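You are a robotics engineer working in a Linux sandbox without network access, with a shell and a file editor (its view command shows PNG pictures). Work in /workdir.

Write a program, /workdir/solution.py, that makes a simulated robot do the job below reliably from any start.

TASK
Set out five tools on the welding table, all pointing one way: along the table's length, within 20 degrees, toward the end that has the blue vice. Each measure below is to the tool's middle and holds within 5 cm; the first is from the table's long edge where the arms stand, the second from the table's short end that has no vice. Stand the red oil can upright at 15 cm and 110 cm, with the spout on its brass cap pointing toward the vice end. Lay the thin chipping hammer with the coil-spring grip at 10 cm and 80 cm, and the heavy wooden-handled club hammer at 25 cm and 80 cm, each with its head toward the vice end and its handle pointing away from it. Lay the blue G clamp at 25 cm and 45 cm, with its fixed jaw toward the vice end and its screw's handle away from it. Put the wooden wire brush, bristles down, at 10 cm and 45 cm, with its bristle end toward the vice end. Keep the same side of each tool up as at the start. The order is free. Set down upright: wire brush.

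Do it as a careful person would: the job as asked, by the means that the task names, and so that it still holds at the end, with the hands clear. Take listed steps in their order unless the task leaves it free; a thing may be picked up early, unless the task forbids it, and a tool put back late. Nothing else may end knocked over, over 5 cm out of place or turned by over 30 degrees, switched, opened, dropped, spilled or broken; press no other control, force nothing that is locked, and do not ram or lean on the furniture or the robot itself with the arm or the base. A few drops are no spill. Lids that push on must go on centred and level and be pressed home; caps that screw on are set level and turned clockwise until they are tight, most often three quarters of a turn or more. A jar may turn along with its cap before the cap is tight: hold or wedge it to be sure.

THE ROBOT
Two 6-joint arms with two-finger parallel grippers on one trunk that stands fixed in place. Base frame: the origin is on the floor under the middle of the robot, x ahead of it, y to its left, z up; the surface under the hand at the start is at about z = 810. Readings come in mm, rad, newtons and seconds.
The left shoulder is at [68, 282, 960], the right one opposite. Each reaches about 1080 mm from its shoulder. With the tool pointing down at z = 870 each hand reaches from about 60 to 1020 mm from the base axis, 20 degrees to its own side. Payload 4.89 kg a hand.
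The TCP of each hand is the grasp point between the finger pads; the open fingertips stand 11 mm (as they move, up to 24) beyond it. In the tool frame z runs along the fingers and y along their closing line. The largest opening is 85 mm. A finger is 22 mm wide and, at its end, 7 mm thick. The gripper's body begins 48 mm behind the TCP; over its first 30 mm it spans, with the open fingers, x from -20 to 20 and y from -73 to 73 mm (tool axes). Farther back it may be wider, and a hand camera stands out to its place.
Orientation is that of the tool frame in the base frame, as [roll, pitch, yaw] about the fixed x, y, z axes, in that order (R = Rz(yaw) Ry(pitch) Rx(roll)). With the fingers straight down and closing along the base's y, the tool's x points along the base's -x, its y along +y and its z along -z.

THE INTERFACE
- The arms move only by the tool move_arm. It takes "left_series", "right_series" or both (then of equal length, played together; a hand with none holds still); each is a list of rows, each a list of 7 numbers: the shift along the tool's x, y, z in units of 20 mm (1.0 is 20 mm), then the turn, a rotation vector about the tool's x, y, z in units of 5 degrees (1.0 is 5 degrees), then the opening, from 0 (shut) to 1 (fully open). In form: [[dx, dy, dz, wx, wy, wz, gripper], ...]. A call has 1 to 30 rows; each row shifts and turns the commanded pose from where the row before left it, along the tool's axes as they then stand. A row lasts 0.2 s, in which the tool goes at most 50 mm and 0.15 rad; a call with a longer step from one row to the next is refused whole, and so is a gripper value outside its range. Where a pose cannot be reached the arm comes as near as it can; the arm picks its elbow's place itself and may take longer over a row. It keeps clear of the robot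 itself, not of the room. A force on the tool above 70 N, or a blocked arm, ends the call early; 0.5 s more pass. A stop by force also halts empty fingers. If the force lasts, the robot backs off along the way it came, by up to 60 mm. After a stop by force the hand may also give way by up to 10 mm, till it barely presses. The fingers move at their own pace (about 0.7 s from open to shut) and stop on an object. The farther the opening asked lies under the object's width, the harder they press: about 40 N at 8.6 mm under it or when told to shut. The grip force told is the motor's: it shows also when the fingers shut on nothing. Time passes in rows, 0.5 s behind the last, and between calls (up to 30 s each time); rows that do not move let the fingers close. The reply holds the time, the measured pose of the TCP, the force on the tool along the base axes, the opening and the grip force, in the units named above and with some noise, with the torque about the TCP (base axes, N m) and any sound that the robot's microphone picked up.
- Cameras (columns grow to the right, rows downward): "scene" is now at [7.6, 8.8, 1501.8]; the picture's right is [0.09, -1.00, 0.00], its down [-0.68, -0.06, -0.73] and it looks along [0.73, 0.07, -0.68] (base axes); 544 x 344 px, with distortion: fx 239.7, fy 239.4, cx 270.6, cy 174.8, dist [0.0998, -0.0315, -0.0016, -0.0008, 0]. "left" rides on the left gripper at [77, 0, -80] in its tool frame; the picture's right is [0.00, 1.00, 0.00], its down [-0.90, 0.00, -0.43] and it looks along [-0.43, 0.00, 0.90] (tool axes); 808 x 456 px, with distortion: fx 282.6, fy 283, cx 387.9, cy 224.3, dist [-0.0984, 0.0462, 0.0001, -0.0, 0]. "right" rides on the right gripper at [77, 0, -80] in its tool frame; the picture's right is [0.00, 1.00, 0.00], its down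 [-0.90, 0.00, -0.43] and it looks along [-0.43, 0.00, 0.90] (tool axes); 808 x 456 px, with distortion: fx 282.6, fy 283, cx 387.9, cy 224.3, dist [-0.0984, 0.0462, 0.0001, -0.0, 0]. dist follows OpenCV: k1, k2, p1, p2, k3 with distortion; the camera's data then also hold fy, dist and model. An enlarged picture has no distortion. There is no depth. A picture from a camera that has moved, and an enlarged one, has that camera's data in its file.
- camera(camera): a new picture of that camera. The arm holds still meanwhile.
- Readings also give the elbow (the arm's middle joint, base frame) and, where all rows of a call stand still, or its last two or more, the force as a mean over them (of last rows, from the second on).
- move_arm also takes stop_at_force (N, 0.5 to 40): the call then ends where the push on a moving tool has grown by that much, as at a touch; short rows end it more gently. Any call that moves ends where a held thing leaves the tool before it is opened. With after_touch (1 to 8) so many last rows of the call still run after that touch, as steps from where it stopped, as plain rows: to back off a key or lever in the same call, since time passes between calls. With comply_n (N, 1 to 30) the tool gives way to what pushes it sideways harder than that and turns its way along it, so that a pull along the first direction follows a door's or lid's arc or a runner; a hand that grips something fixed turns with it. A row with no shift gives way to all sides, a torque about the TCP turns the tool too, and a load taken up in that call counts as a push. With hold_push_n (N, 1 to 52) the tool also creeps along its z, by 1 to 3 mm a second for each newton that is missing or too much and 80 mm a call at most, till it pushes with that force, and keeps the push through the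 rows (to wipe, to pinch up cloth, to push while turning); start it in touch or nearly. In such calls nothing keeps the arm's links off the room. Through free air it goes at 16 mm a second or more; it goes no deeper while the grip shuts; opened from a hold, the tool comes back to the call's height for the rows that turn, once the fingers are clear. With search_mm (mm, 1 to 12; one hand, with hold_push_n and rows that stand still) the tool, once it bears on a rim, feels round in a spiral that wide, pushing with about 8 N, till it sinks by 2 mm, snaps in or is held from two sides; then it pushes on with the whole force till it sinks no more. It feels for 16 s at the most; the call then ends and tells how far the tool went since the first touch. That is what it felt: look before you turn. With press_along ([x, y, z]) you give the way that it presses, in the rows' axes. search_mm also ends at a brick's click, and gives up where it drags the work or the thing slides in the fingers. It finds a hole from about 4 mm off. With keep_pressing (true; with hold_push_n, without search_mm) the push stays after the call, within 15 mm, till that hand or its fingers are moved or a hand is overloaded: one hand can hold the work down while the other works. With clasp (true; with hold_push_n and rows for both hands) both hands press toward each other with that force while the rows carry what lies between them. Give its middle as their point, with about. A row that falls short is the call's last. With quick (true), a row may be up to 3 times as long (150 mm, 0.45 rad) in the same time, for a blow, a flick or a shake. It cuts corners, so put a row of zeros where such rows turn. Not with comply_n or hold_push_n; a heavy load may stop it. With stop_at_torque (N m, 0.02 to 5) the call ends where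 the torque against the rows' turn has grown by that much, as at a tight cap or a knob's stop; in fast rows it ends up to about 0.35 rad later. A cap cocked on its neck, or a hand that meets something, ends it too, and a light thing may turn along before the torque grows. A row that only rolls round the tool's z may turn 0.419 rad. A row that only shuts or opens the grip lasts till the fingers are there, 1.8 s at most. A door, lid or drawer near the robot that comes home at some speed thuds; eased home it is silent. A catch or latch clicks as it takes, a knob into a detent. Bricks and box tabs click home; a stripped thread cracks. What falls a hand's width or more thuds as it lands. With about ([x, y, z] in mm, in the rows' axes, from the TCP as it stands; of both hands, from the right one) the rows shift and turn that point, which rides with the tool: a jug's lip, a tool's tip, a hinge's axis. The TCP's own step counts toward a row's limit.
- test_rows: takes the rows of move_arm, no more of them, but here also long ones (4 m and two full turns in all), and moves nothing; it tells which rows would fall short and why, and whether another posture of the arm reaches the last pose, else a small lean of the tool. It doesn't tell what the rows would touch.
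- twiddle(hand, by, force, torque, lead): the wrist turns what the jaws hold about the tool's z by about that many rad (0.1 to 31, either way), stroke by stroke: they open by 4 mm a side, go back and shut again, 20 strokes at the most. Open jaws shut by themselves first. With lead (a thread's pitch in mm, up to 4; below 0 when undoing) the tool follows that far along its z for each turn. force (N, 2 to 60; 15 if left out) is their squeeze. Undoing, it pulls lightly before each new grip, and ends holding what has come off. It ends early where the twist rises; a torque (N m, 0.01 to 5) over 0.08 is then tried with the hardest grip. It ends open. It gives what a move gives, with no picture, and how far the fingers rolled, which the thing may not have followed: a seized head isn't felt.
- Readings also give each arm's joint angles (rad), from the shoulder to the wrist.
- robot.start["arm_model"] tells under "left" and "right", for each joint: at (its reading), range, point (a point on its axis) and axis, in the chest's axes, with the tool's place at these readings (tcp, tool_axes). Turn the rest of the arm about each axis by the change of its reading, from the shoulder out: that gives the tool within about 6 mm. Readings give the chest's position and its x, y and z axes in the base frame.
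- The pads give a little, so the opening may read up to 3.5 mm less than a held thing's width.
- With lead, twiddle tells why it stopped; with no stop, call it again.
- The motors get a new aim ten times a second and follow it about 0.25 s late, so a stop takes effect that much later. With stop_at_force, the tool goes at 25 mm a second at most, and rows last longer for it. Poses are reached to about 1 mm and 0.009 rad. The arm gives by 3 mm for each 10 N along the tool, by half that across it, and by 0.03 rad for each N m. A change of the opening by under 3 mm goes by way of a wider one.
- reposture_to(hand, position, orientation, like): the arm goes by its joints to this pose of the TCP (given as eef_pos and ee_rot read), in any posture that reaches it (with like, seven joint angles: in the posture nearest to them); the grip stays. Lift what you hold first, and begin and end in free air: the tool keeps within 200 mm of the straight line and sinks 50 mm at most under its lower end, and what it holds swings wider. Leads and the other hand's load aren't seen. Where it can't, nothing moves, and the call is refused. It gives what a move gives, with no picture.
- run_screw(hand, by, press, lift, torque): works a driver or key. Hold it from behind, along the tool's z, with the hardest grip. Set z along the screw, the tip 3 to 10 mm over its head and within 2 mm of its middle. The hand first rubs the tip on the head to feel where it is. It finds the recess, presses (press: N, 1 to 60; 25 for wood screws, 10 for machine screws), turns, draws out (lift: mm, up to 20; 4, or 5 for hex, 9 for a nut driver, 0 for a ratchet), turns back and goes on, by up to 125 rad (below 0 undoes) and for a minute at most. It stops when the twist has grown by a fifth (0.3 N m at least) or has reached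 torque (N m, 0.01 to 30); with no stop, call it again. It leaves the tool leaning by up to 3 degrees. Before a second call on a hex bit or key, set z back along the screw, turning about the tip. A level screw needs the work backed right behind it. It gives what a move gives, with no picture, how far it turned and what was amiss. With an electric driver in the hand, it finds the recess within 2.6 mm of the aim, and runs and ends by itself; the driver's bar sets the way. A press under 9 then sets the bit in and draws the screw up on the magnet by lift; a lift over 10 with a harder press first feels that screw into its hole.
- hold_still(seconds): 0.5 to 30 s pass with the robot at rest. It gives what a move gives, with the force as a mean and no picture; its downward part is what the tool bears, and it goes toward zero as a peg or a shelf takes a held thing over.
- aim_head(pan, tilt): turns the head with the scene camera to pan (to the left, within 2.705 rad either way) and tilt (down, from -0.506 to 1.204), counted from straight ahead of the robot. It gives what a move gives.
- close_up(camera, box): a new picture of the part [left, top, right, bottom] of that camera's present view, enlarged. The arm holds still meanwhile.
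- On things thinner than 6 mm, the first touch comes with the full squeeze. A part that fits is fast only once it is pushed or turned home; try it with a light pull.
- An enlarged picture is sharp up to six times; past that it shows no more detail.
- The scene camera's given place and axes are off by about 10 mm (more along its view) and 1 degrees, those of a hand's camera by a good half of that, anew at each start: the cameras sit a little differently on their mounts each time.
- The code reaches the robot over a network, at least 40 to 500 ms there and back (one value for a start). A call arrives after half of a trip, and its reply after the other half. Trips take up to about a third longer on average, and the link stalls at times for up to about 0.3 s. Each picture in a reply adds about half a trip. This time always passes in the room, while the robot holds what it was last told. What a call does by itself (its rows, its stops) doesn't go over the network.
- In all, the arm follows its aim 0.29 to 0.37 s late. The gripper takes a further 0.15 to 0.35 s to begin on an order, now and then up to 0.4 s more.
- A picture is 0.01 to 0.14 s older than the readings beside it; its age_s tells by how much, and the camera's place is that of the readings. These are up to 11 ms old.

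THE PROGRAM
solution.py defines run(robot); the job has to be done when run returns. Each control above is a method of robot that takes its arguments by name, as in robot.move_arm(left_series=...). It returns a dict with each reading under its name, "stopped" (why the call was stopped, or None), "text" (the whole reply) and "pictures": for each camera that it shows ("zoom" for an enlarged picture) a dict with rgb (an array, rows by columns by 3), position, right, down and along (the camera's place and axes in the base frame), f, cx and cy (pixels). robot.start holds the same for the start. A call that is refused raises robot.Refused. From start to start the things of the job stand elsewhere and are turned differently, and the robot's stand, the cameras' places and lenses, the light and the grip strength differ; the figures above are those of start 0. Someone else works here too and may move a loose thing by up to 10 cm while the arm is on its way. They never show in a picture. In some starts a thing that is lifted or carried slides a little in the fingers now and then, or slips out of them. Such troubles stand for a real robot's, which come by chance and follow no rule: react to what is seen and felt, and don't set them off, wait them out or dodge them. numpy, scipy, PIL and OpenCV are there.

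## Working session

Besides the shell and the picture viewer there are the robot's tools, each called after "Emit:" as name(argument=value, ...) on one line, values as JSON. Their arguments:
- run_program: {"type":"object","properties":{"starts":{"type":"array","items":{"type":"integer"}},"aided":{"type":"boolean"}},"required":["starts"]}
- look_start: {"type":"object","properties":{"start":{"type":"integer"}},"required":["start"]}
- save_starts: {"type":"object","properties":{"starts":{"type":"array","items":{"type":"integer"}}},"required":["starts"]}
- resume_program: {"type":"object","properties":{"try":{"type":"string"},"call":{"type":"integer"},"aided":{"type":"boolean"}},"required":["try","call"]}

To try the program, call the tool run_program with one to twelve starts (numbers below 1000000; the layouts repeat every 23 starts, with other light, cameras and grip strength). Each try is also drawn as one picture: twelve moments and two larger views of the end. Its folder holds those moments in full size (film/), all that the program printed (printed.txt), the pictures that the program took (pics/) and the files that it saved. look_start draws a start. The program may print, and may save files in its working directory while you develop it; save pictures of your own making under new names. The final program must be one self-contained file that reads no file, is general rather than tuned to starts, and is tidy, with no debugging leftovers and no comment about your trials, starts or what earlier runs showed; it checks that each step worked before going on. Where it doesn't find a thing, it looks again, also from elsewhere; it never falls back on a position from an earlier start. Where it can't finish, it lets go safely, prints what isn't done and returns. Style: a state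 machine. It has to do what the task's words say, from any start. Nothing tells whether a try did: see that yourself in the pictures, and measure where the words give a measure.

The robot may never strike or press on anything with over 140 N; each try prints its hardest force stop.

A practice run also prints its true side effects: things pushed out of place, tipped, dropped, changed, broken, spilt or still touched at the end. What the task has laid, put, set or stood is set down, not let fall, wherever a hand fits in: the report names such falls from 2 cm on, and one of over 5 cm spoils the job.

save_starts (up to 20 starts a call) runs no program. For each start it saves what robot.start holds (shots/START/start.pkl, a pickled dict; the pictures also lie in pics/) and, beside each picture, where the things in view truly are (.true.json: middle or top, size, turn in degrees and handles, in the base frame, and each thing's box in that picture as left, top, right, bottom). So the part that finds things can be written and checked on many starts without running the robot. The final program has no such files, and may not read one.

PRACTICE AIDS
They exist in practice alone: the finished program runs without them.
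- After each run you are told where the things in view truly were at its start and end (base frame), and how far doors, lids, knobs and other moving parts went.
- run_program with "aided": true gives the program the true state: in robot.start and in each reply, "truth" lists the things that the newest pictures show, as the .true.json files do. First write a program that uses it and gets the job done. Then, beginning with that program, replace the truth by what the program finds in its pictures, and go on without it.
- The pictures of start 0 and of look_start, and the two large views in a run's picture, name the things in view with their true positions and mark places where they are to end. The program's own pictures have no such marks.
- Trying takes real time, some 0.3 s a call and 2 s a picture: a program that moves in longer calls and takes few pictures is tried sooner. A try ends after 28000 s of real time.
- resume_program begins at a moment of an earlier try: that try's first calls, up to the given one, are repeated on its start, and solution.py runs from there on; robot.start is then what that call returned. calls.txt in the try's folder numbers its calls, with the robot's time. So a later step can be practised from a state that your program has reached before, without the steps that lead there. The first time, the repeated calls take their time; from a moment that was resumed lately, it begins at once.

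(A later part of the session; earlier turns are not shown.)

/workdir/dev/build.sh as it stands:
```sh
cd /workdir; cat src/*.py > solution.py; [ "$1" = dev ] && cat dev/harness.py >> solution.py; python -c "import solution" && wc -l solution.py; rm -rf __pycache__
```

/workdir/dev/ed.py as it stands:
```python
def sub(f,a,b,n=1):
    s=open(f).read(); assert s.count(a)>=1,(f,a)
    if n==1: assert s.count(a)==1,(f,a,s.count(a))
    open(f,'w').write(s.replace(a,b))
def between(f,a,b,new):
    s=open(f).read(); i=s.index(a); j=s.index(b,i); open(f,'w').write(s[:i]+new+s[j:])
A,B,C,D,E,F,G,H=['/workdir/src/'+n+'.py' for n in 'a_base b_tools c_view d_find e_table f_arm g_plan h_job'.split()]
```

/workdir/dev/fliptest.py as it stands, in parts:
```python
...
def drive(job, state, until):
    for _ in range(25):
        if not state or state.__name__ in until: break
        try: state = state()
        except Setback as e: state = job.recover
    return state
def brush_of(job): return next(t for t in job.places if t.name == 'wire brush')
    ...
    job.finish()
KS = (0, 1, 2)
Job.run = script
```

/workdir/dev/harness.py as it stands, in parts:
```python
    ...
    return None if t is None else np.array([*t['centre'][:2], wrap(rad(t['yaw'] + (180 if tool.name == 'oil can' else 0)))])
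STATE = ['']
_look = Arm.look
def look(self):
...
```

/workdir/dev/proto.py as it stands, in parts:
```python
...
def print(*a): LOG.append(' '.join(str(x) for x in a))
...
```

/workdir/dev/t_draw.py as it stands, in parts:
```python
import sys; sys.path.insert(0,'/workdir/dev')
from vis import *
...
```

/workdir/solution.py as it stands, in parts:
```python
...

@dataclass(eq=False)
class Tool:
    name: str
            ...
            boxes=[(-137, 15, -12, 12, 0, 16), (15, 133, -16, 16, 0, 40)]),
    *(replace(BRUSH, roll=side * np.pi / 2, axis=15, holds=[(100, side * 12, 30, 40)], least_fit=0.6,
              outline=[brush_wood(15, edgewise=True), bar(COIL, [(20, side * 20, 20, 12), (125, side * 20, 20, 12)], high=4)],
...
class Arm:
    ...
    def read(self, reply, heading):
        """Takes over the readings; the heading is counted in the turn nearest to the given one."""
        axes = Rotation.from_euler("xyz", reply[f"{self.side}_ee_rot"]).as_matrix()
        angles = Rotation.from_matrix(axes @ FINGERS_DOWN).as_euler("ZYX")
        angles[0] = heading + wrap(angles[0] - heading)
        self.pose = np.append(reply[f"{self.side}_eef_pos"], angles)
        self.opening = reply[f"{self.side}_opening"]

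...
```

```bash
cd /workdir && for s in 13 9; do echo == $s; grep -v "sight \(oil\|chip\|club\|G\)" runs/012_start$s/log.txt | cut -c1-230 | grep -v "^       (\[" | head -90; done
```

```text
== 13
      #15 sight wire brush [747, 448, -4] fit 0.91 share 1.00 err [0, -2, 0]
      #15 sight wire brush@180 [575, 143, -148] fit 0.47 share 1.00 err [-150, -318, -144]
      #15 sight wire brush@90 [579, 150, 30] fit 0.39 share 1.00 err [-147, -311, 34]
      #15 sight wire brush@-90 [574, 147, -150] fit 0.38 share 1.00 err [-151, -314, -146]
  53.7 survey corner [332. 717.] (122s)
=== lay as 180
  53.7 plan wire brush left flip 0 hold 100 open 55 lean 0.00 0.00 from [747, 448, -4] to [470, 170, -22] (21s)
      #16 sight wire brush@-180 [742, 450, -4] fit 0.95 share 0.72 err [-5, -1, 0]
  87.4 approach wire brush  (7s)
      #17 sight wire brush@-180 [745, 450, -4] fit 0.91 share 0.53 err [-2, 0, 0]
      #18 sight wire brush@-180 [742, 450, -4] fit 0.88 share 0.50 err [-5, 0, 0]
  97.3 descend wire brush pose [842, 443, 854, -3, 0, 0] open 55.5 grip 0 F [-0.4, -0.5, -1.1] tilt 0 (13s)
 100.2 grip wire brush pose [842, 444, 854, -4, 0, 0] open 29.9 grip 18 F [-0.3, -0.4, 0.5] tilt 0 (3s)
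      lifts [22, 22, 22, 22, 22, 29, 29, 29, 22, 22, 58, 58, 58, 58, 58, 58] bend [432, 240, -4]
 115.5 carry wire brush pose [563, 133, 911, -22, 0, 0] open 29.9 grip 18 F [-0.1, -0.4, -0.9] tilt 0 (23s)
 151.7 hand_over wire brush pose [503, 157, 1150, -22, 0, 0] open 29.9 grip 17 F [-0.4, 0.9, -2.2] tilt 179 (66s)
      lifts [58, 58, 58, 58, 58, 22, 22, 22, 22, 22, 22, 22, 22, 22, 22, 22] bend [432, 289, -22]
 166.2 carry wire brush pose [432, 233, 859, -90, 0, 0] open 29.9 grip 18 F [0.4, -0.2, -1.0] tilt 179 (28s)
      lowered to -0.8 open 29.9
 173.1 set_down wire brush pose [432, 231, 938, -90, 0, 0] open 85.3 grip 0 F [-1.5, 1.1, -0.7] tilt 178 (11s)
      #20 sight wire brush [433, 256, -90] fit 0.78 share 1.00 err [5, 0, 0]
      #20 sight wire brush@180 [434, 260, -90] fit 0.94 share 1.00 err [1, 1, 0]
      #20 sight wire brush@90 [430, 264, 88] fit 0.44 share 1.00 err [-3, -3, 178]
      #20 sight wire brush@-90 [0, 0, 0] fit 0.00 share 0.00 err [261, -433, 90]
 176.9 relocate wire brush  (12s)
=== laid: seen as 180, truly {'name': 'wire brush', 'centre': [433.0, 261.0, 828.0], 'size': [266.0, 30.0, 40.0], 'yaw': -90.0, 'tilt': 178, 'foot_top_z': [805.0, 851.0], 'handles': [[433.0, 337.0, 816.0]]}
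 184.9 plan wire brush left flip 0 hold 100 open 55 lean 0.00 0.00 from [434, 260, -90] to [470, 170, -22] (9s)
      #21 sight wire brush@180 [433, 259, -90] fit 0.90 share 0.75 err [2, 0, 0]
 189.5 approach wire brush  (7s)
      #22 sight wire brush@180 [434, 260, -91] fit 0.84 share 0.53 err [1, 1, -1]
      #23 sight wire brush@180 [434, 260, -91] fit 0.70 share 0.47 err [1, 1, -1]
 199.7 descend wire brush pose [434, 158, 838, -90, 0, 0] open 55.2 grip 0 F [-0.1, -0.1, 0.0] tilt 178 (13s)
 202.6 grip wire brush pose [434, 158, 838, -90, 0, 0] open 29.9 grip 17 F [-0.4, 0.3, 0.5] tilt 179 (3s)
      lifts [22, 22, 22, 22, 22, 22, 22, 22, 22, 22, 22, 58, 58, 58, 58, 58] bend [432, 284, -22]
 214.6 carry wire brush pose [564, 133, 898, -22, 0, 0] open 29.9 grip 18 F [-0.3, 0.4, -1.3] tilt 179 (18s)
 251.1 hand_over wire brush pose [502, 157, 1141, -22, 0, 0] open 29.6 grip 15 F [-0.5, -0.2, -1.0] tilt 9 (55s)
      lifts [58, 58, 58, 58, 58, 22, 22, 22, 22, 22, 22, 22, 22, 22, 22, 22] bend [432, 289, -22]
 265.1 carry wire brush pose [431, 232, 876, -90, 0, 0] open 29.6 grip 15 F [0.1, 0.4, -0.4] tilt 8 (19s)
      lowered to -3.9 open 29.6
 272.2 set_down wire brush pose [432, 234, 954, -90, 0, 0] open 84.8 grip 0 F [0.9, -1.0, 0.2] tilt 0 (9s)
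      #24 sight wire brush [434, 277, -90] fit 0.93 share 0.75 err [-3, 1, 0]
 272.2 inspect wire brush  (2s)
=== righted: {'name': 'wire brush', 'centre': [433.0, 274.0, 830.0], 'size': [266.0, 30.0, 40.0], 'yaw': -90.0, 'tilt': 0, 'foot_top_z': [810.0, 850.0], 'handles': [[433.0, 350.0, 843.0]]}
=== lay as 90
 279.1 plan wire brush left flip 3 hold 100 open 55 lean 0.00 0.00 from [434, 277, -90] to [470, 170, -202] (7s)
      #25 sight wire brush@-90 [432, 274, -90] fit 0.88 share 1.00 err [0, -1, 0]
 283.6 approach wire brush  (6s)
      #26 sight wire brush@-90 [431, 273, -90] fit 0.93 share 0.88 err [1, -2, 0]
      #27 sight wire brush@-90 [431, 272, -90] fit 0.88 share 0.56 err [2, -2, 0]
 293.7 descend wire brush pose [431, 172, 854, 90, 0, 0] open 55.3 grip 0 F [-0.1, -0.4, -0.7] tilt 0 (14s)
 296.6 grip wire brush pose [431, 172, 854, 90, 0, 0] open 30.0 grip 18 F [0.2, 0.4, -0.1] tilt 0 (3s)
      lifts [22, 22, 22, 22, 22, 22, 22, 22, 22, 22, 22, 22, 48, 48, 48, 48] bend [432, 222, -146]
 308.8 carry wire brush pose [376, 207, 902, -22, 0, 0] open 30.0 grip 17 F [-0.3, 1.0, -1.2] tilt 1 (21s)
 339.2 hand_over wire brush pose [432, 172, 1144, -22, 0, 0] open 36.4 grip 6 F [-0.6, -0.1, -1.2] tilt 89 (45s)
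      lifts [58, 58, 58, 58, 22, 22, 22, 29, 29, 29, 29, 29, 22, 22, 22, 22] bend [451, 218, -146]
 353.6 carry wire brush pose [446, 232, 862, 90, 0, 0] open 36.4 grip 6 F [0.7, 0.4, -1.6] tilt 90 (21s)
      lowered to 0.2 open 35.9
  !! the fingers stand at 36 mm, not at its 40 mm
 355.5 set_down wire brush pose [445, 232, 840, 90, 0, 0] open 35.9 grip 5 F [-1.2, 0.9, -2.0] tilt 90 (3s)
 360.4 recover wire brush pose [445, 230, 940, 90, 0, 0] open 85.4 grip 0 F [0.0, 0.6, 0.1] tilt 83 (5s)
      #29 sight wire brush [0, 0, 0] fit 0.00 share 0.00 err [270, -444, 90]
      #29 sight wire brush@180 [438, 280, -87] fit 0.59 share 1.00 err [-10, -6, 3]
      #29 sight wire brush@90 [434, 271, -89] fit 0.91 share 1.00 err [-1, -10, 1]
      #29 sight wire brush@-90 [434, 271, -89] fit 0.72 share 1.00 err [-1, -10, 1]
 364.0 relocate wire brush  (10s)
 364.0 relocate wire brush  (0s)
Traceback (most recent call last):
  File "solution.py", line 1258, in run
    try: job.run()
         ~~~~~~~^^
  File "solution.py", line 1304, in script
    lay(job, k, spot); right(job)
    ~~~^^^^^^^^^^^^^^
  File "solution.py", line 1287, in lay
    drive(job, job.relocate, ('choose',))
    ~~~~~^^^^^^^^^^^^^^^^^^^^^^^^^^^^^^^^
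  File "solution.py", line 1268, in drive
    try: state = state()
                 ~~~~~^^
  File "solution.py", line 1235, in g
    try: return f(self)
                ~^^^^^^
  File "solution.py", line 1157, in relocate
    over = np.array([*self.places[self.tool][:2], 0, arm.pose[3], 0, 0])
                      ~~~~~~~~~~~^^^^^^^^^^^
KeyError: Tool(name='wire brush', goal=(100, 450), outline=array([([-132.17857143,    0.        ,   15.        ], [ 1.,  0.,  0.],  8., 12. , 0),
      dtype=[('centre', '<f8', (3,)), ('along', '<f8', (3,)), ('wide', '<f8'), ('high', '<f8'), ('colour', '<i8')]), least_fit=0.6, boxes=[(-137, 133, -8, 8, 0, 31), (15, 133, -8, 32, 0, 31)], holds=[(35, 12, 30, 40)], weight=1.2,

== 9
      #15 sight wire brush [852, 252, 85] fit 0.83 share 1.00 err [-1, 0, 0]
      #15 sight wire brush@180 [865, 265, 85] fit 0.52 share 1.00 err [13, -11, 0]
      #15 sight wire brush@90 [563, 57, 171] fit 0.35 share 1.00 err [-221, 272, 86]
      #15 sight wire brush@-90 [563, 57, 171] fit 0.36 share 1.00 err [-221, 272, 86]
  59.4 survey corner [332. 669.] (121s)
=== lay as 180
  59.4 plan wire brush left flip 3 hold 100 open 55 lean 0.00 0.00 from [852, 252, -275] to [470, 170, -202] (22s)
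      #16 sight wire brush@-180 [854, 251, 85] fit 0.91 share 1.00 err [-2, -1, 0]
  94.0 approach wire brush  (7s)
      #17 sight wire brush@-180 [855, 251, 85] fit 0.90 share 0.84 err [-1, -2, 0]
 104.6 descend wire brush pose [863, 351, 864, -95, 0, 0] open 55.3 grip 0 F [0.0, 0.1, 1.7] tilt 0 (13s)
 105.8 narrow wire brush  (2s)
      #18 sight wire brush@-180 [855, 252, 85] fit 0.91 share 0.84 err [-1, -2, 0]
      #19 sight wire brush@-180 [855, 255, 85] fit 0.83 share 0.47 err [2, -2, 0]
 114.2 descend wire brush pose [862, 352, 852, -96, 0, 0] open 42.3 grip 0 F [0.7, 0.2, 0.1] tilt 0 (13s)
 116.8 grip wire brush pose [862, 352, 853, -96, 0, 0] open 29.9 grip 11 F [-0.4, 0.7, 0.0] tilt 0 (2s)
      lifts [30, 30, 30, 22, 22, 22, 22, 22, 22, 22, 22, 22, 22, 22, 22, 22] bend [782, 210, -275]
 132.7 carry wire brush pose [380, 208, 876, -22, 0, 0] open 29.9 grip 12 F [0.4, 0.6, -1.7] tilt 0 (23s)
 171.9 hand_over wire brush pose [437, 184, 1148, -22, 0, 0] open 29.9 grip 12 F [-0.6, 0.8, -2.3] tilt 180 (75s)
      lifts [22, 58, 62, 62, 62, 62, 62, 62, 62, 62, 62, 62, 58, 58, 58, 58] bend [502, 70, -146]
 187.4 carry wire brush pose [531, -65, 896, 90, 0, 0] open 29.9 grip 11 F [-0.2, 0.4, -0.8] tilt 180 (31s)
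      lowered to 10.5 open 29.9
 196.8 set_down wire brush pose [532, -65, 938, 90, 0, 0] open 85.0 grip 0 F [0.7, -0.2, 0.2] tilt 171 (13s)
      #21 sight wire brush [530, -30, -90] fit 0.85 share 1.00 err [-3, -2, 0]
      #21 sight wire brush@180 [531, -30, -90] fit 0.80 share 1.00 err [-3, -1, 0]
      #21 sight wire brush@90 [533, -15, 93] fit 0.42 share 1.00 err [-18, 1, -177]
      #21 sight wire brush@-90 [533, -21, 93] fit 0.42 share 1.00 err [-12, 1, -177]
 201.1 relocate wire brush  (11s)
=== laid: seen as 0, truly {'name': 'wire brush', 'centre': [532.0, -33.0, 844.0], 'size': [266.0, 30.0, 40.0], 'yaw': -90.0, 'tilt': 171, 'foot_top_z': [804.0, 885.0], 'handles': [[531.0, 44.0, 843.0]]}
=== righted: {'name': 'wire brush', 'centre': [532.0, -33.0, 844.0], 'size': [266.0, 30.0, 40.0], 'yaw': -90.0, 'tilt': 171, 'foot_top_z': [804.0, 885.0], 'handles': [[531.0, 44.0, 843.0]]}
=== lay as 90
 201.1 plan wire brush right flip 0 hold 100 open 55 lean 0.00 0.00 from [530, -30, -90] to [470, 170, -22] (4s)
      #22 sight wire brush@-90 [532, -25, -89] fit 0.73 share 0.69 err [-8, 0, 1]
 211.6 approach wire brush  (9s)
      #23 sight wire brush@-90 [530, -14, -87] fit 0.64 share 0.47 err [-19, -2, 3]
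      #24 sight wire brush@-90 [531, -8, -89] fit 0.52 share 0.41 err [-25, -1, 1]
 222.1 descend wire brush pose [535, -125, 854, -89, 0, 0] open 55.0 grip 0 F [0.1, 0.2, -0.7] tilt 171 (13s)
  !! the fingers stand at 25 mm, not at its 30 mm
 224.5 grip wire brush pose [534, -125, 854, -89, 0, 0] open 24.9 grip 1 F [-0.1, -0.6, -0.9] tilt 171 (2s)
 230.2 recover wire brush pose [536, -124, 954, -89, 0, 0] open 85.0 grip 0 F [-0.2, -0.1, -0.6] tilt 171 (6s)
      #26 sight wire brush [532, -33, -89] fit 0.73 share 1.00 err [-1, -1, 0]
      #26 sight wire brush@180 [532, -31, -89] fit 0.85 share 1.00 err [-3, -1, 0]
      #26 sight wire brush@90 [535, -30, 94] fit 0.48 share 1.00 err [-4, 3, -177]
      #26 sight wire brush@-90 [536, -31, 93] fit 0.46 share 1.00 err [-3, 3, -178]
 234.4 relocate wire brush  (11s)
 234.4 relocate wire brush  (0s)
Traceback (most recent call last):
  File "solution.py", line 1258, in run
    try: job.run()
         ~~~~~~~^^
  File "solution.py", line 1304, in script
    lay(job, k, spot); right(job)
    ~~~^^^^^^^^^^^^^^
  File "solution.py", line 1287, in lay
    drive(job, job.relocate, ('choose',))
    ~~~~~^^^^^^^^^^^^^^^^^^^^^^^^^^^^^^^^
  File "solution.py", line 1268, in drive
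    try: state = state()
                 ~~~~~^^
  File "solution.py", line 1235, in g
    try: return f(self)
                ~^^^^^^
  File "solution.py", line 1157, in relocate
    over = np.array([*self.places[self.tool][:2], 0, arm.pose[3], 0, 0])
                      ~~~~~~~~~~~^^^^^^^^^^^
KeyError: Tool(name='wire brush', goal=(100, 450), outline=array([([-132.17857143,    0.        ,   32.5       ], [ 1.,  0.,  0.],  9.85084034, 8. , 0),
      dtype=[('centre', '<f8', (3,)), ('along', '<f8', (3,)), ('wide', '<f8'), ('high', '<f8'), ('colour', '<i8')]), least_fit=0.68, boxes=[(-137, 15, -12, 12, 10, 40), (15, 133, -16, 16, 0, 40)], holds=[(100, 0, 44, 30)], weight=
```

```bash
cd /workdir && cat > /tmp/e.py <<'EOF'
import sys; sys.path.insert(0,'/workdir/dev')
from ed import *
sub(B,'(100, side * 12, 30, 40)','(100, side * 12, 30, 36)')
sub(B,'''@dataclass(eq=False)
class Tool''','''@dataclass(eq=False, repr=False)
class Tool''')
T='/workdir/dev/fliptest.py'
sub(T,'''    drive(job, job.relocate, ('choose',))
''','''    job.tool = brush_of(job); drive(job, job.relocate, ('choose',))
''')
sub(T,'KS = (0, 1, 2)','KS = (1, 2)')
sub(B,'@dataclass(eq=False, repr=False)','@dataclass(eq=False)')
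sub('/workdir/dev/harness.py',"STATE = ['']","STATE = ['']\nTool.__repr__ = lambda s: '%s@%d' % (s.name, s.roll * 57.3)")
EOF
python /tmp/e.py; sh dev/build.sh dev; cat dev/fliptest.py >> solution.py; python -c "import solution"; rm -rf __pycache__
```

```text
1262 solution.py
```

Emit:
run_program(starts=[13,16], aided=true)

```text
start 13: the program ran to its end; ended at 481 s after 222 calls; force stops 0; side effects: none; picture: runs/013_start13/film.png
truly, at the start (base frame, mm): oil can middle [650.0, -380.0, 903.0], turned 30.0 degrees; welding table top [730.0, -200.0, 810.0], turned -90.0 degrees; chipping hammer middle [625.0, -73.0, 822.0], turned 0.0 degrees; club hammer middle [577.0, 138.0, 830.0], turned 31.0 degrees; g clamp middle [757.0, 581.0, 823.0], turned -162.0 degrees; wire brush middle [747.0, 450.0, 830.0], turned -4.0 degrees; stem beam clamp lever middle [760.0, -213.0, 918.0], turned to 0.0 degrees (shut 0.0, open 60.0); stem beam clamp arm middle [760.0, -275.0, 869.0], turned to 0.0 degrees (shut -2.0, open 82.0); cotton rag middle [480.0, 580.0, 813.0]; clamped stem beam middle [799.0, -290.0, 830.0], turned 0.0 degrees; spattered gas nozzle middle [652.0, -462.0, 827.0], turned -120.0 degrees; spare gas nozzle middle [820.0, 70.0, 836.0], turned -90.0 degrees
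truly, at the end (base frame, mm): oil can middle [650.0, -380.0, 903.0], turned 30.0 degrees; welding table top [730.0, -200.0, 810.0], turned -90.0 degrees; chipping hammer middle [625.0, -73.0, 822.0], turned 0.0 degrees; club hammer middle [577.0, 138.0, 830.0], turned 31.0 degrees; g clamp middle [757.0, 581.0, 823.0], turned -162.0 degrees; wire brush middle [432.0, 265.0, 830.0], turned -91.0 degrees; square offcut middle [450.0, -650.0, 830.0], turned -90.0 degrees; cotton rag middle [480.0, 580.0, 813.0]; square offcut middle [450.0, -750.0, 830.0], turned -90.0 degrees; test plate middle [640.0, -700.0, 812.0], turned -86.0 degrees; spattered gas nozzle middle [652.0, -462.0, 827.0], turned -120.0 degrees; torch trigger middle [711.0, -607.0, 827.0], slid to -0.0 (shut 0.0, open 5.0); welding torch middle [708.0, -605.0, 827.0], turned -120.0 degrees
truly, parts that move: stem beam clamp lever turns from 0 (shut) to 60 (open) degrees: 0 at the start, 0 to 0 on the way, 0 at the end; stem beam clamp arm turns from -2 (shut) to 82 (open) degrees: 0 at the start, 0 to 0 on the way, 0 at the end; torch trigger slides from 0 (shut) to 5 (open) mm: -0 at the start, -0 to -0 on the way, -0 at the end; head beam clamp arm turns from -2 (shut) to 82 (open) degrees: 0 at the start, 0 to 0 on the way, 0 at the end; head beam clamp lever turns from 0 (shut) to 60 (open) degrees: 0 at the start, 0 to 0 on the way, 0 at the end; square end beam clamp lever turns from 0 (shut) to 60 (open) degrees: 0 at the start, 0 to 0 on the way, 0 at the end; square end beam clamp arm turns from -2 (shut) to 82 (open) degrees: 0 at the start, 0 to 0 on the way, 0 at the end; earth clamp magnet switch turns from 0 (shut) to 90 (open) degrees: 0 at the start, 0 to 0 on the way, 0 at the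 end
Not done: oil can, chipping hammer, club hammer, G clamp

start 16: the program ran to its end; ended at 453 s after 207 calls; force stops 0; side effects: none; picture: runs/013_start16/film.png
truly, at the start (base frame, mm): oil can middle [615.0, -300.0, 903.0], turned 7.0 degrees; welding table top [780.0, -200.0, 810.0], turned -90.0 degrees; chipping hammer middle [759.0, -83.0, 822.0], turned 16.0 degrees; club hammer middle [487.0, 122.0, 830.0], turned -20.0 degrees; g clamp middle [789.0, 506.0, 823.0], turned -48.0 degrees; wire brush middle [850.0, 250.0, 830.0], turned -115.0 degrees; stem beam clamp lever middle [810.0, -213.0, 918.0], turned to 0.0 degrees (shut 0.0, open 60.0); stem beam clamp arm middle [810.0, -275.0, 869.0], turned to 0.0 degrees (shut -2.0, open 82.0); clamped stem beam middle [849.0, -290.0, 830.0], turned 0.0 degrees; spattered gas nozzle middle [702.0, -462.0, 827.0], turned -120.0 degrees; cotton rag middle [530.0, 580.0, 813.0]; head beam clamp arm middle [985.0, -210.0, 869.0], turned to 0.0 degrees (shut -2.0, open 82.0); spare gas nozzle middle [870.0, 70.0, 836.0], turned -90.0 degrees; clamped head beam middle [970.0, -280.0, 830.0], turned -90.0 degrees; head beam clamp lever middle [1047.0, -210.0, 918.0], turned to 0.0 degrees (shut 0.0, open 60.0); square end beam middle [970.0, 233.0, 830.0], turned -90.0 degrees
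truly, at the end (base frame, mm): oil can middle [615.0, -300.0, 903.0], turned 7.0 degrees; welding table top [780.0, -200.0, 810.0], turned -90.0 degrees; chipping hammer middle [759.0, -83.0, 822.0], turned 16.0 degrees; club hammer middle [487.0, 122.0, 830.0], turned -20.0 degrees; g clamp middle [789.0, 506.0, 823.0], turned -48.0 degrees; wire brush middle [508.0, 294.0, 830.0], turned -90.0 degrees; square offcut middle [500.0, -650.0, 830.0], turned -90.0 degrees; square offcut middle [500.0, -750.0, 830.0], turned -90.0 degrees; cotton rag middle [530.0, 580.0, 813.0]; test plate middle [690.0, -700.0, 812.0], turned -86.0 degrees
truly, parts that move: stem beam clamp lever turns from 0 (shut) to 60 (open) degrees: 0 at the start, 0 to 0 on the way, 0 at the end; stem beam clamp arm turns from -2 (shut) to 82 (open) degrees: 0 at the start, 0 to 0 on the way, 0 at the end; head beam clamp arm turns from -2 (shut) to 82 (open) degrees: 0 at the start, 0 to 0 on the way, 0 at the end; head beam clamp lever turns from 0 (shut) to 60 (open) degrees: 0 at the start, 0 to 0 on the way, 0 at the end; earth clamp magnet switch turns from 0 (shut) to 90 (open) degrees: 0 at the start, 0 to 0 on the way, 0 at the end; torch trigger slides from 0 (shut) to 5 (open) mm: -0 at the start, -0 to -0 on the way, -0 at the end; square end beam clamp arm turns from -2 (shut) to 82 (open) degrees: 0 at the start, 0 to 0 on the way, 0 at the end; square end beam clamp lever turns from 0 (shut) to 60 (open) degrees: 0 at the start, 0 to 0 on the way, 0 at the end
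Not done: oil can, chipping hammer, wire brush, club hammer, G clamp
```

```bash
cd /workdir && for s in 13 16; do echo == $s; grep -v "sight \(oil\|chip\|club\|G\)" runs/013_start$s/log.txt | cut -c1-190 | grep -v "lifts\|approach\|relocate" | sed -n '6,200p' | sed 's/wire brush//; s/.foot_top.*//'; done
```

```text
== 13
=== lay as 90
      unreachable left hand would fall short: row 5, 6, 7, 8, 9 (row 5: joint 6 at its end (1 is at the shoulder); short by 54.0 mm and 0.384 rad; another pos
  54.3 plan  left flip 3 hold 100 open 55 lean 0.00 0.00 from [748, 448, -4] to [470, 170, -202] (34s)
      #16 sight @-90 [746, 448, -4] fit 0.95 share 1.00 err [-1, -2, 0]
      #17 sight @-90 [747, 448, -4] fit 0.94 share 0.91 err [0, -2, 0]
      #18 sight @-90 [746, 448, -3] fit 0.91 share 0.56 err [-1, -3, 1]
 101.1 descend  pose [845, 442, 854, 177, 0, 0] open 55.0 grip 0 F [0.7, 0.1, -0.3] tilt 0 (17s)
 104.0 grip  pose [845, 442, 854, 177, 0, 0] open 30.1 grip 17 F [0.0, 0.3, 0.8] tilt 0 (4s)
 121.9 carry  pose [376, 208, 903, -22, 0, 0] open 30.1 grip 18 F [0.0, -0.2, -1.1] tilt 2 (36s)
 153.2 hand_over  pose [433, 172, 1146, -22, 0, 0] open 36.2 grip 17 F [-0.1, -0.6, -1.0] tilt 89 (62s)
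 167.5 carry  pose [445, 232, 862, 90, 0, 0] open 36.2 grip 17 F [0.7, 0.1, -1.3] tilt 90 (30s)
      lowered to 6.6 open 36.2
 175.3 set_down  pose [447, 234, 940, 90, 0, 0] open 85.1 grip 0 F [-0.7, -1.0, 0.1] tilt 83 (13s)
      #20 sight  [0, 0, 0] fit 0.00 share 0.00 err [268, -445, 90]
      #20 sight @180 [439, 279, -86] fit 0.59 share 1.00 err [-11, -6, 4]
      #20 sight @90 [435, 270, -89] fit 0.93 share 1.00 err [-2, -10, 1]
      #20 sight @-90 [435, 270, -89] fit 0.72 share 1.00 err [-2, -10, 1]
=== laid: seen as 90, truly {'name': '', 'centre': [445.0, 268.0, 824.0], 'size': [266.0, 30.0, 40.0], 'yaw': -90.0, 'tilt': 83, 
 187.5 plan  left flip 0 hold 100 open 61 lean 0.00 0.00 from [435, 270, -89] to [470, 170, -22] (10s)
      #21 sight @90 [435, 267, -90] fit 0.82 share 0.81 err [1, -10, 0]
      #22 sight @90 [435, 269, -89] fit 0.77 share 0.65 err [-1, -10, 1]
      #23 sight @90 [436, 265, -90] fit 0.70 share 0.63 err [3, -9, 0]
 202.3 descend  pose [447, 168, 839, -90, 0, 0] open 61.4 grip 0 F [0.5, 0.1, -1.0] tilt 83 (18s)
 205.3 grip  pose [447, 168, 839, -89, 0, 0] open 37.7 grip 18 F [0.7, 1.1, -0.1] tilt 83 (4s)
 218.4 carry  pose [565, 143, 897, -22, 0, 0] open 35.8 grip 17 F [0.2, 0.1, -1.3] tilt 89 (24s)
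 249.5 hand_over  pose [503, 158, 1142, -22, 0, 0] open 30.0 grip 16 F [0.3, -0.9, -1.9] tilt 1 (49s)
 263.5 carry  pose [432, 233, 876, -90, 0, 0] open 30.0 grip 17 F [0.5, -0.6, -1.9] tilt 1 (16s)
      lowered to 2.9 open 30.0
 270.4 set_down  pose [431, 233, 954, -90, 0, 0] open 85.0 grip 0 F [0.4, -0.2, -0.4] tilt 0 (8s)
      #24 sight  [432, 270, -90] fit 0.94 share 0.78 err [-4, 1, 0]
 270.4 inspect   (2s)
=== righted: {'name': '', 'centre': [431.0, 266.0, 830.0], 'size': [266.0, 30.0, 40.0], 'yaw': -90.0, 'tilt': 0, 
=== lay as -90
 277.4 plan  left flip 0 hold 100 open 55 lean 0.00 0.00 from [432, 270, -90] to [470, 170, -22] (7s)
      #25 sight @90 [431, 267, -90] fit 0.93 share 0.75 err [-1, 0, 0]
      #26 sight @90 [431, 266, -90] fit 0.90 share 0.53 err [0, 0, 0]
      #27 sight @90 [431, 271, -90] fit 0.86 share 0.47 err [-5, 0, 0]
 292.2 descend  pose [430, 168, 854, -90, 0, 0] open 55.5 grip 0 F [1.2, -1.0, 0.0] tilt 0 (12s)
 295.1 grip  pose [430, 168, 854, -90, 0, 0] open 30.1 grip 18 F [0.2, 0.3, -0.2] tilt 0 (2s)
 307.1 carry  pose [562, 132, 911, -22, 0, 0] open 30.1 grip 17 F [0.5, -0.6, -0.2] tilt 0 (18s)
 338.8 hand_over  pose [498, 147, 1146, -22, 0, 0] open 35.8 grip 17 F [0.0, -0.6, -1.5] tilt 90 (44s)
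 353.2 carry  pose [419, 232, 862, -90, 0, 0] open 35.8 grip 17 F [0.2, -0.4, -0.9] tilt 90 (23s)
      lowered to 1.8 open 35.8
 360.0 set_down  pose [419, 232, 939, -90, 0, 0] open 85.4 grip 0 F [-0.4, 0.5, -0.3] tilt 83 (9s)
      #29 sight  [425, 275, 91] fit 0.46 share 1.00 err [-12, 5, -179]
      #29 sight @180 [424, 265, -95] fit 0.51 share 1.00 err [-2, 4, -5]
      #29 sight @90 [430, 261, -91] fit 0.72 share 1.00 err [2, 10, -1]
      #29 sight @-90 [430, 261, -91] fit 0.85 share 1.00 err [2, 10, -1]
=== laid: seen as -90, truly {'name': '', 'centre': [420.0, 263.0, 824.0], 'size': [266.0, 30.0, 40.0], 'yaw': -90.0, 'tilt': 83, 
 372.2 plan  left flip 3 hold 100 open 61 lean 0.00 0.00 from [430, 261, -91] to [470, 170, -202] (10s)
      #30 sight @-90 [429, 263, -91] fit 0.87 share 1.00 err [0, 9, -1]
      #31 sight @-90 [429, 206, -93] fit 0.79 share 1.00 err [0, 9, -1]
  !! no longer seen between the fingers
 383.4 descend  pose [414, 163, 885, 89, 0, 0] open 61.4 grip 0 F [-0.4, -1.1, 0.1] tilt 83 (10s)
 387.3 recover  pose [413, 163, 940, 89, 0, 0] open 85.2 grip 0 F [0.4, 0.5, 0.4] tilt 83 (3s)
      #33 sight  [424, 197, -96] fit 0.45 share 1.00 err [8, 5, -4]
      #33 sight @180 [432, 203, -91] fit 0.48 share 1.00 err [2, 12, 1]
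      #33 sight @90 [429, 208, 87] fit 0.65 share 1.00 err [-3, 9, 179]
      #33 sight @-90 [429, 206, -93] fit 0.87 share 1.00 err [0, 9, -1]
 391.1 plan  left flip 3 hold 100 open 61 lean 0.00 0.00 from [429, 206, -93] to [470, 170, -202] (4s)
      #34 sight @-90 [429, 205, -93] fit 0.85 share 1.00 err [0, 9, -1]
      #35 sight @-90 [429, 209, -93] fit 0.83 share 0.93 err [-4, 8, -1]
      #36 sight @-90 [428, 206, -92] fit 0.64 share 0.69 err [-1, 8, 0]
 407.6 descend  pose [412, 106, 840, 88, 0, 0] open 61.3 grip 0 F [-0.8, 0.9, 0.0] tilt 83 (12s)
 410.6 grip  pose [412, 106, 840, 88, 0, 0] open 37.8 grip 18 F [0.2, 0.0, -0.2] tilt 84 (3s)
 423.1 carry  pose [383, 218, 897, -22, 0, 0] open 37.6 grip 17 F [-0.8, 0.0, -0.8] tilt 84 (17s)
 453.9 hand_over  pose [437, 185, 1142, -22, 0, 0] open 30.1 grip 17 F [0.5, -0.8, -1.1] tilt 1 (53s)
 468.0 carry  pose [432, 232, 876, 90, 0, 0] open 30.1 grip 16 F [0.2, -0.5, -0.5] tilt 1 (30s)
      lowered to 1.2 open 30.1
 474.9 set_down  pose [432, 232, 954, 90, 0, 0] open 85.1 grip 0 F [-0.5, 0.3, -1.0] tilt 0 (12s)
      #37 sight  [432, 267, -91] fit 0.95 share 1.00 err [-2, 0, 0]
 474.9 inspect   (2s)
=== righted: {'name': '', 'centre': [432.0, 265.0, 830.0], 'size': [266.0, 30.0, 40.0], 'yaw': -91.0, 'tilt': 0, 
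== 16
=== lay as 90
  54.9 plan  left flip 3 hold 100 open 55 lean 0.00 0.00 from [849, 252, -115] to [470, 170, -202] (32s)
      #16 sight @-90 [849, 252, -115] fit 0.91 share 1.00 err [-2, -2, 0]
      #17 sight @-90 [849, 252, -115] fit 0.94 share 0.91 err [-1, -2, 0]
      #18 sight @-90 [849, 252, -115] fit 0.90 share 0.59 err [-2, -2, 0]
  99.8 descend  pose [806, 162, 854, 65, 0, 0] open 55.2 grip 0 F [-0.3, -0.7, -0.1] tilt 0 (18s)
 102.8 grip  pose [806, 162, 854, 65, 0, 0] open 29.9 grip 15 F [0.3, -0.4, -0.5] tilt 0 (4s)
 115.2 carry  pose [378, 208, 906, -22, 0, 0] open 29.9 grip 15 F [-0.2, 0.2, -1.1] tilt 3 (25s)
 146.0 hand_over  pose [432, 173, 1146, -22, 0, 0] open 36.1 grip 15 F [-0.8, -0.6, -1.2] tilt 90 (61s)
 166.5 carry  pose [495, -116, 862, 90, 0, 0] open 36.1 grip 14 F [0.0, -0.8, -1.9] tilt 93 (43s)
      lowered to 8.8 open 36.1
 174.1 set_down  pose [494, -116, 940, 90, 0, 0] open 85.0 grip 0 F [0.0, -0.7, 0.3] tilt 83 (12s)
      #20 sight  [479, -89, -91] fit 0.45 share 1.00 err [7, -15, -1]
      #20 sight @180 [488, -78, -87] fit 0.49 share 1.00 err [-4, -6, 3]
      #20 sight @90 [484, -82, -89] fit 0.93 share 1.00 err [0, -10, 1]
      #20 sight @-90 [484, -81, -89] fit 0.72 share 1.00 err [-1, -10, 1]
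=== laid: seen as 90, truly {'name': '', 'centre': [494.0, -82.0, 824.0], 'size': [266.0, 30.0, 40.0], 'yaw': -90.0, 'tilt': 83, 
 185.3 plan  left flip 0 hold 100 open 61 lean 0.00 0.00 from [484, -82, -89] to [470, 170, -22] (9s)
      #21 sight @90 [485, -79, -89] fit 0.80 share 0.81 err [-3, -9, 1]
      #22 sight @90 [486, -82, -90] fit 0.78 share 0.65 err [0, -8, 0]
      #23 sight @90 [485, -83, -90] fit 0.68 share 0.63 err [1, -9, 0]
 201.3 descend  pose [499, -179, 840, -89, 0, 0] open 61.1 grip 0 F [0.3, 0.3, 0.4] tilt 83 (16s)
 204.2 grip  pose [499, -180, 840, -89, 0, 0] open 37.5 grip 17 F [-0.3, 0.1, 0.6] tilt 83 (4s)
 216.9 carry  pose [568, 144, 901, -22, 0, 0] open 36.3 grip 14 F [-0.2, 0.1, -1.0] tilt 89 (23s)
 248.0 hand_over  pose [503, 156, 1141, -22, 0, 0] open 30.2 grip 14 F [-0.2, 0.5, -1.2] tilt 0 (47s)
 262.4 carry  pose [507, 259, 877, -90, 0, 0] open 30.2 grip 14 F [0.5, -0.8, -1.5] tilt 1 (20s)
      lowered to 6.3 open 30.2
 270.1 set_down  pose [507, 258, 952, -90, 0, 0] open 85.1 grip 0 F [0.0, 0.4, 0.3] tilt 0 (9s)
      #24 sight  [508, 293, -90] fit 0.89 share 0.78 err [-3, 0, 0]
 270.1 inspect   (2s)
=== righted: {'name': '', 'centre': [508.0, 290.0, 830.0], 'size': [266.0, 30.0, 40.0], 'yaw': -90.0, 'tilt': 0, 
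=== lay as -90
 277.0 plan  left flip 0 hold 100 open 55 lean 0.00 0.00 from [508, 293, -90] to [470, 170, -22] (7s)
      #25 sight @90 [508, 291, -91] fit 0.86 share 0.75 err [-1, 0, -1]
      #26 sight @90 [508, 293, -90] fit 0.85 share 0.53 err [-3, 0, 0]
      #27 sight @90 [508, 297, -90] fit 0.79 share 0.47 err [-7, 0, 0]
 291.9 descend  pose [506, 192, 855, -91, 0, 0] open 55.4 grip 0 F [-0.4, -0.2, 1.0] tilt 0 (12s)
 294.9 grip  pose [506, 192, 855, -91, 0, 0] open 30.0 grip 15 F [1.0, 0.0, 0.2] tilt 0 (3s)
 307.1 carry  pose [562, 133, 916, -22, 0, 0] open 30.0 grip 14 F [-0.5, -0.5, -1.3] tilt 0 (18s)
 338.4 hand_over  pose [497, 146, 1146, -22, 0, 0] open 36.1 grip 14 F [0.6, -0.3, -2.1] tilt 90 (45s)
 352.8 carry  pose [470, -117, 862, -90, 0, 0] open 36.0 grip 15 F [-0.5, 0.5, -1.6] tilt 89 (21s)
      lowered to 4.4 open 36.0
 359.6 set_down  pose [470, -118, 941, -90, 0, 0] open 85.4 grip 0 F [-0.2, -0.2, -0.1] tilt 83 (9s)
      #29 sight  [476, -71, 91] fit 0.50 share 1.00 err [-10, 6, -179]
      #29 sight @180 [475, -86, 91] fit 0.51 share 1.00 err [5, 5, -179]
      #29 sight @90 [480, -79, 89] fit 0.70 share 1.00 err [-2, 10, 179]
      #29 sight @-90 [480, -82, -91] fit 0.84 share 1.00 err [1, 10, -1]
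=== laid: seen as -90, truly {'name': '', 'centre': [470.0, -81.0, 824.0], 'size': [266.0, 30.0, 40.0], 'yaw': -90.0, 'tilt': 83, 
 363.4 plan  right flip 0 hold 100 open 61 lean 0.00 0.00 from [480, -82, -91] to [470, 170, -22] (3s)
      #30 sight @-90 [481, -83, -90] fit 0.83 share 0.81 err [2, 11, 0]
      #31 sight @-90 [480, -81, -90] fit 0.78 share 0.65 err [0, 10, 0]
      #32 sight @-90 [481, -82, -90] fit 0.71 share 0.63 err [1, 11, 0]
 379.8 descend  pose [468, -182, 840, -90, 0, 0] open 61.2 grip 0 F [0.0, -0.4, -0.4] tilt 83 (15s)
 382.9 grip  pose [469, -182, 840, -90, 0, 0] open 37.5 grip 18 F [-0.4, 0.6, 0.5] tilt 83 (4s)
 395.1 carry  pose [558, 120, 901, -22, 0, 0] open 35.8 grip 14 F [0.3, 0.4, -0.8] tilt 90 (21s)
 426.4 hand_over  pose [502, 156, 1141, -22, 0, 0] open 30.0 grip 13 F [-0.7, 0.6, -1.5] tilt 1 (47s)
 440.8 carry  pose [508, 258, 876, -90, 0, 0] open 30.0 grip 14 F [0.4, -0.8, -1.1] tilt 1 (25s)
      lowered to -0.6 open 30.0
 447.9 set_down  pose [506, 259, 955, -90, 0, 0] open 85.2 grip 0 F [0.1, 0.3, 1.4] tilt 0 (12s)
      #33 sight  [509, 299, -90] fit 0.89 share 0.78 err [-5, 1, 0]
 447.9 inspect   (2s)
=== righted: {'name': '', 'centre': [508.0, 294.0, 830.0], 'size': [266.0, 30.0, 40.0], 'yaw': -90.0, 'tilt': 0, 
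```

```bash
cd /workdir && ls runs/013_start16 runs/013_start16/film; tail -3 runs/013_start16/calls.txt | cut -c1-200; python -m pyflakes solution.py 2>&1 | head; du -sh runs; df -h /workdir | tail -1
```

```text
runs/013_start16:
calls.txt
film
film.png
heights.pkl
log.txt
mounts.pkl
pics
pics.pkl
printed.txt
solution.py

runs/013_start16/film:
00_0s.png
01_19s.png
02_46s.png
03_91s.png
04_113s.png
05_144s.png
06_173s.png
07_223s.png
08_265s.png
09_318s.png
10_398s.png
11_453s.png
205 447.9 s move_arm
206 448.0 s camera
207 452.6 s move_arm
python3.13: No module named pyflakes
2.6G	runs
/dev/vda        252G  4.0G   78G   5% /
```

```bash
cd /workdir && cat > /tmp/e.py <<'EOF'
import sys; sys.path.insert(0,'/workdir/dev')
from ed import *
s=open(A).read()
doc='''"""Sets out five tools on the welding table.

The hand cameras find the table, the tools (by fitting their outlines) and what else stands about.
Each tool is then gripped from above, carried low over the table, set down by touch and looked at again.
"""
'''
if not s.startswith('"""'): open(A,'w').write(doc+s.rstrip('\n')+'\n')
s=open(B).read(); open(B,'w').write('\n\n'+s.lstrip('\n'))
s=open(C).read(); open(C,'w').write('\n\n'+s.strip('\n')+'\n')
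EOF
python /tmp/e.py; sh dev/build.sh; python - <<'EOF'
import re,ast
s=open('/workdir/solution.py').read(); t=ast.parse(s)
names=set()
for n in ast.walk(t):
    if isinstance(n,(ast.FunctionDef,ast.ClassDef)): names.add(n.name)
    if isinstance(n,ast.Name) and isinstance(n.ctx,ast.Store): names.add(n.id)
    if isinstance(n,ast.Attribute) and isinstance(n.ctx,ast.Store): names.add(n.attr)
    if isinstance(n,ast.alias): names.add(n.asname or n.name)
    if isinstance(n,ast.arg): names.add(n.arg)
print([n for n in names if len(re.findall(r'\b'+n+r'\b',s))<2])
print(max(len(l) for l in s.split('\n')), re.findall(r'\n{4,}',s))
EOF
sh dev/build.sh dev
```

```text
1197 solution.py
['giver', '__post_init__']
126 []
1265 solution.py
```

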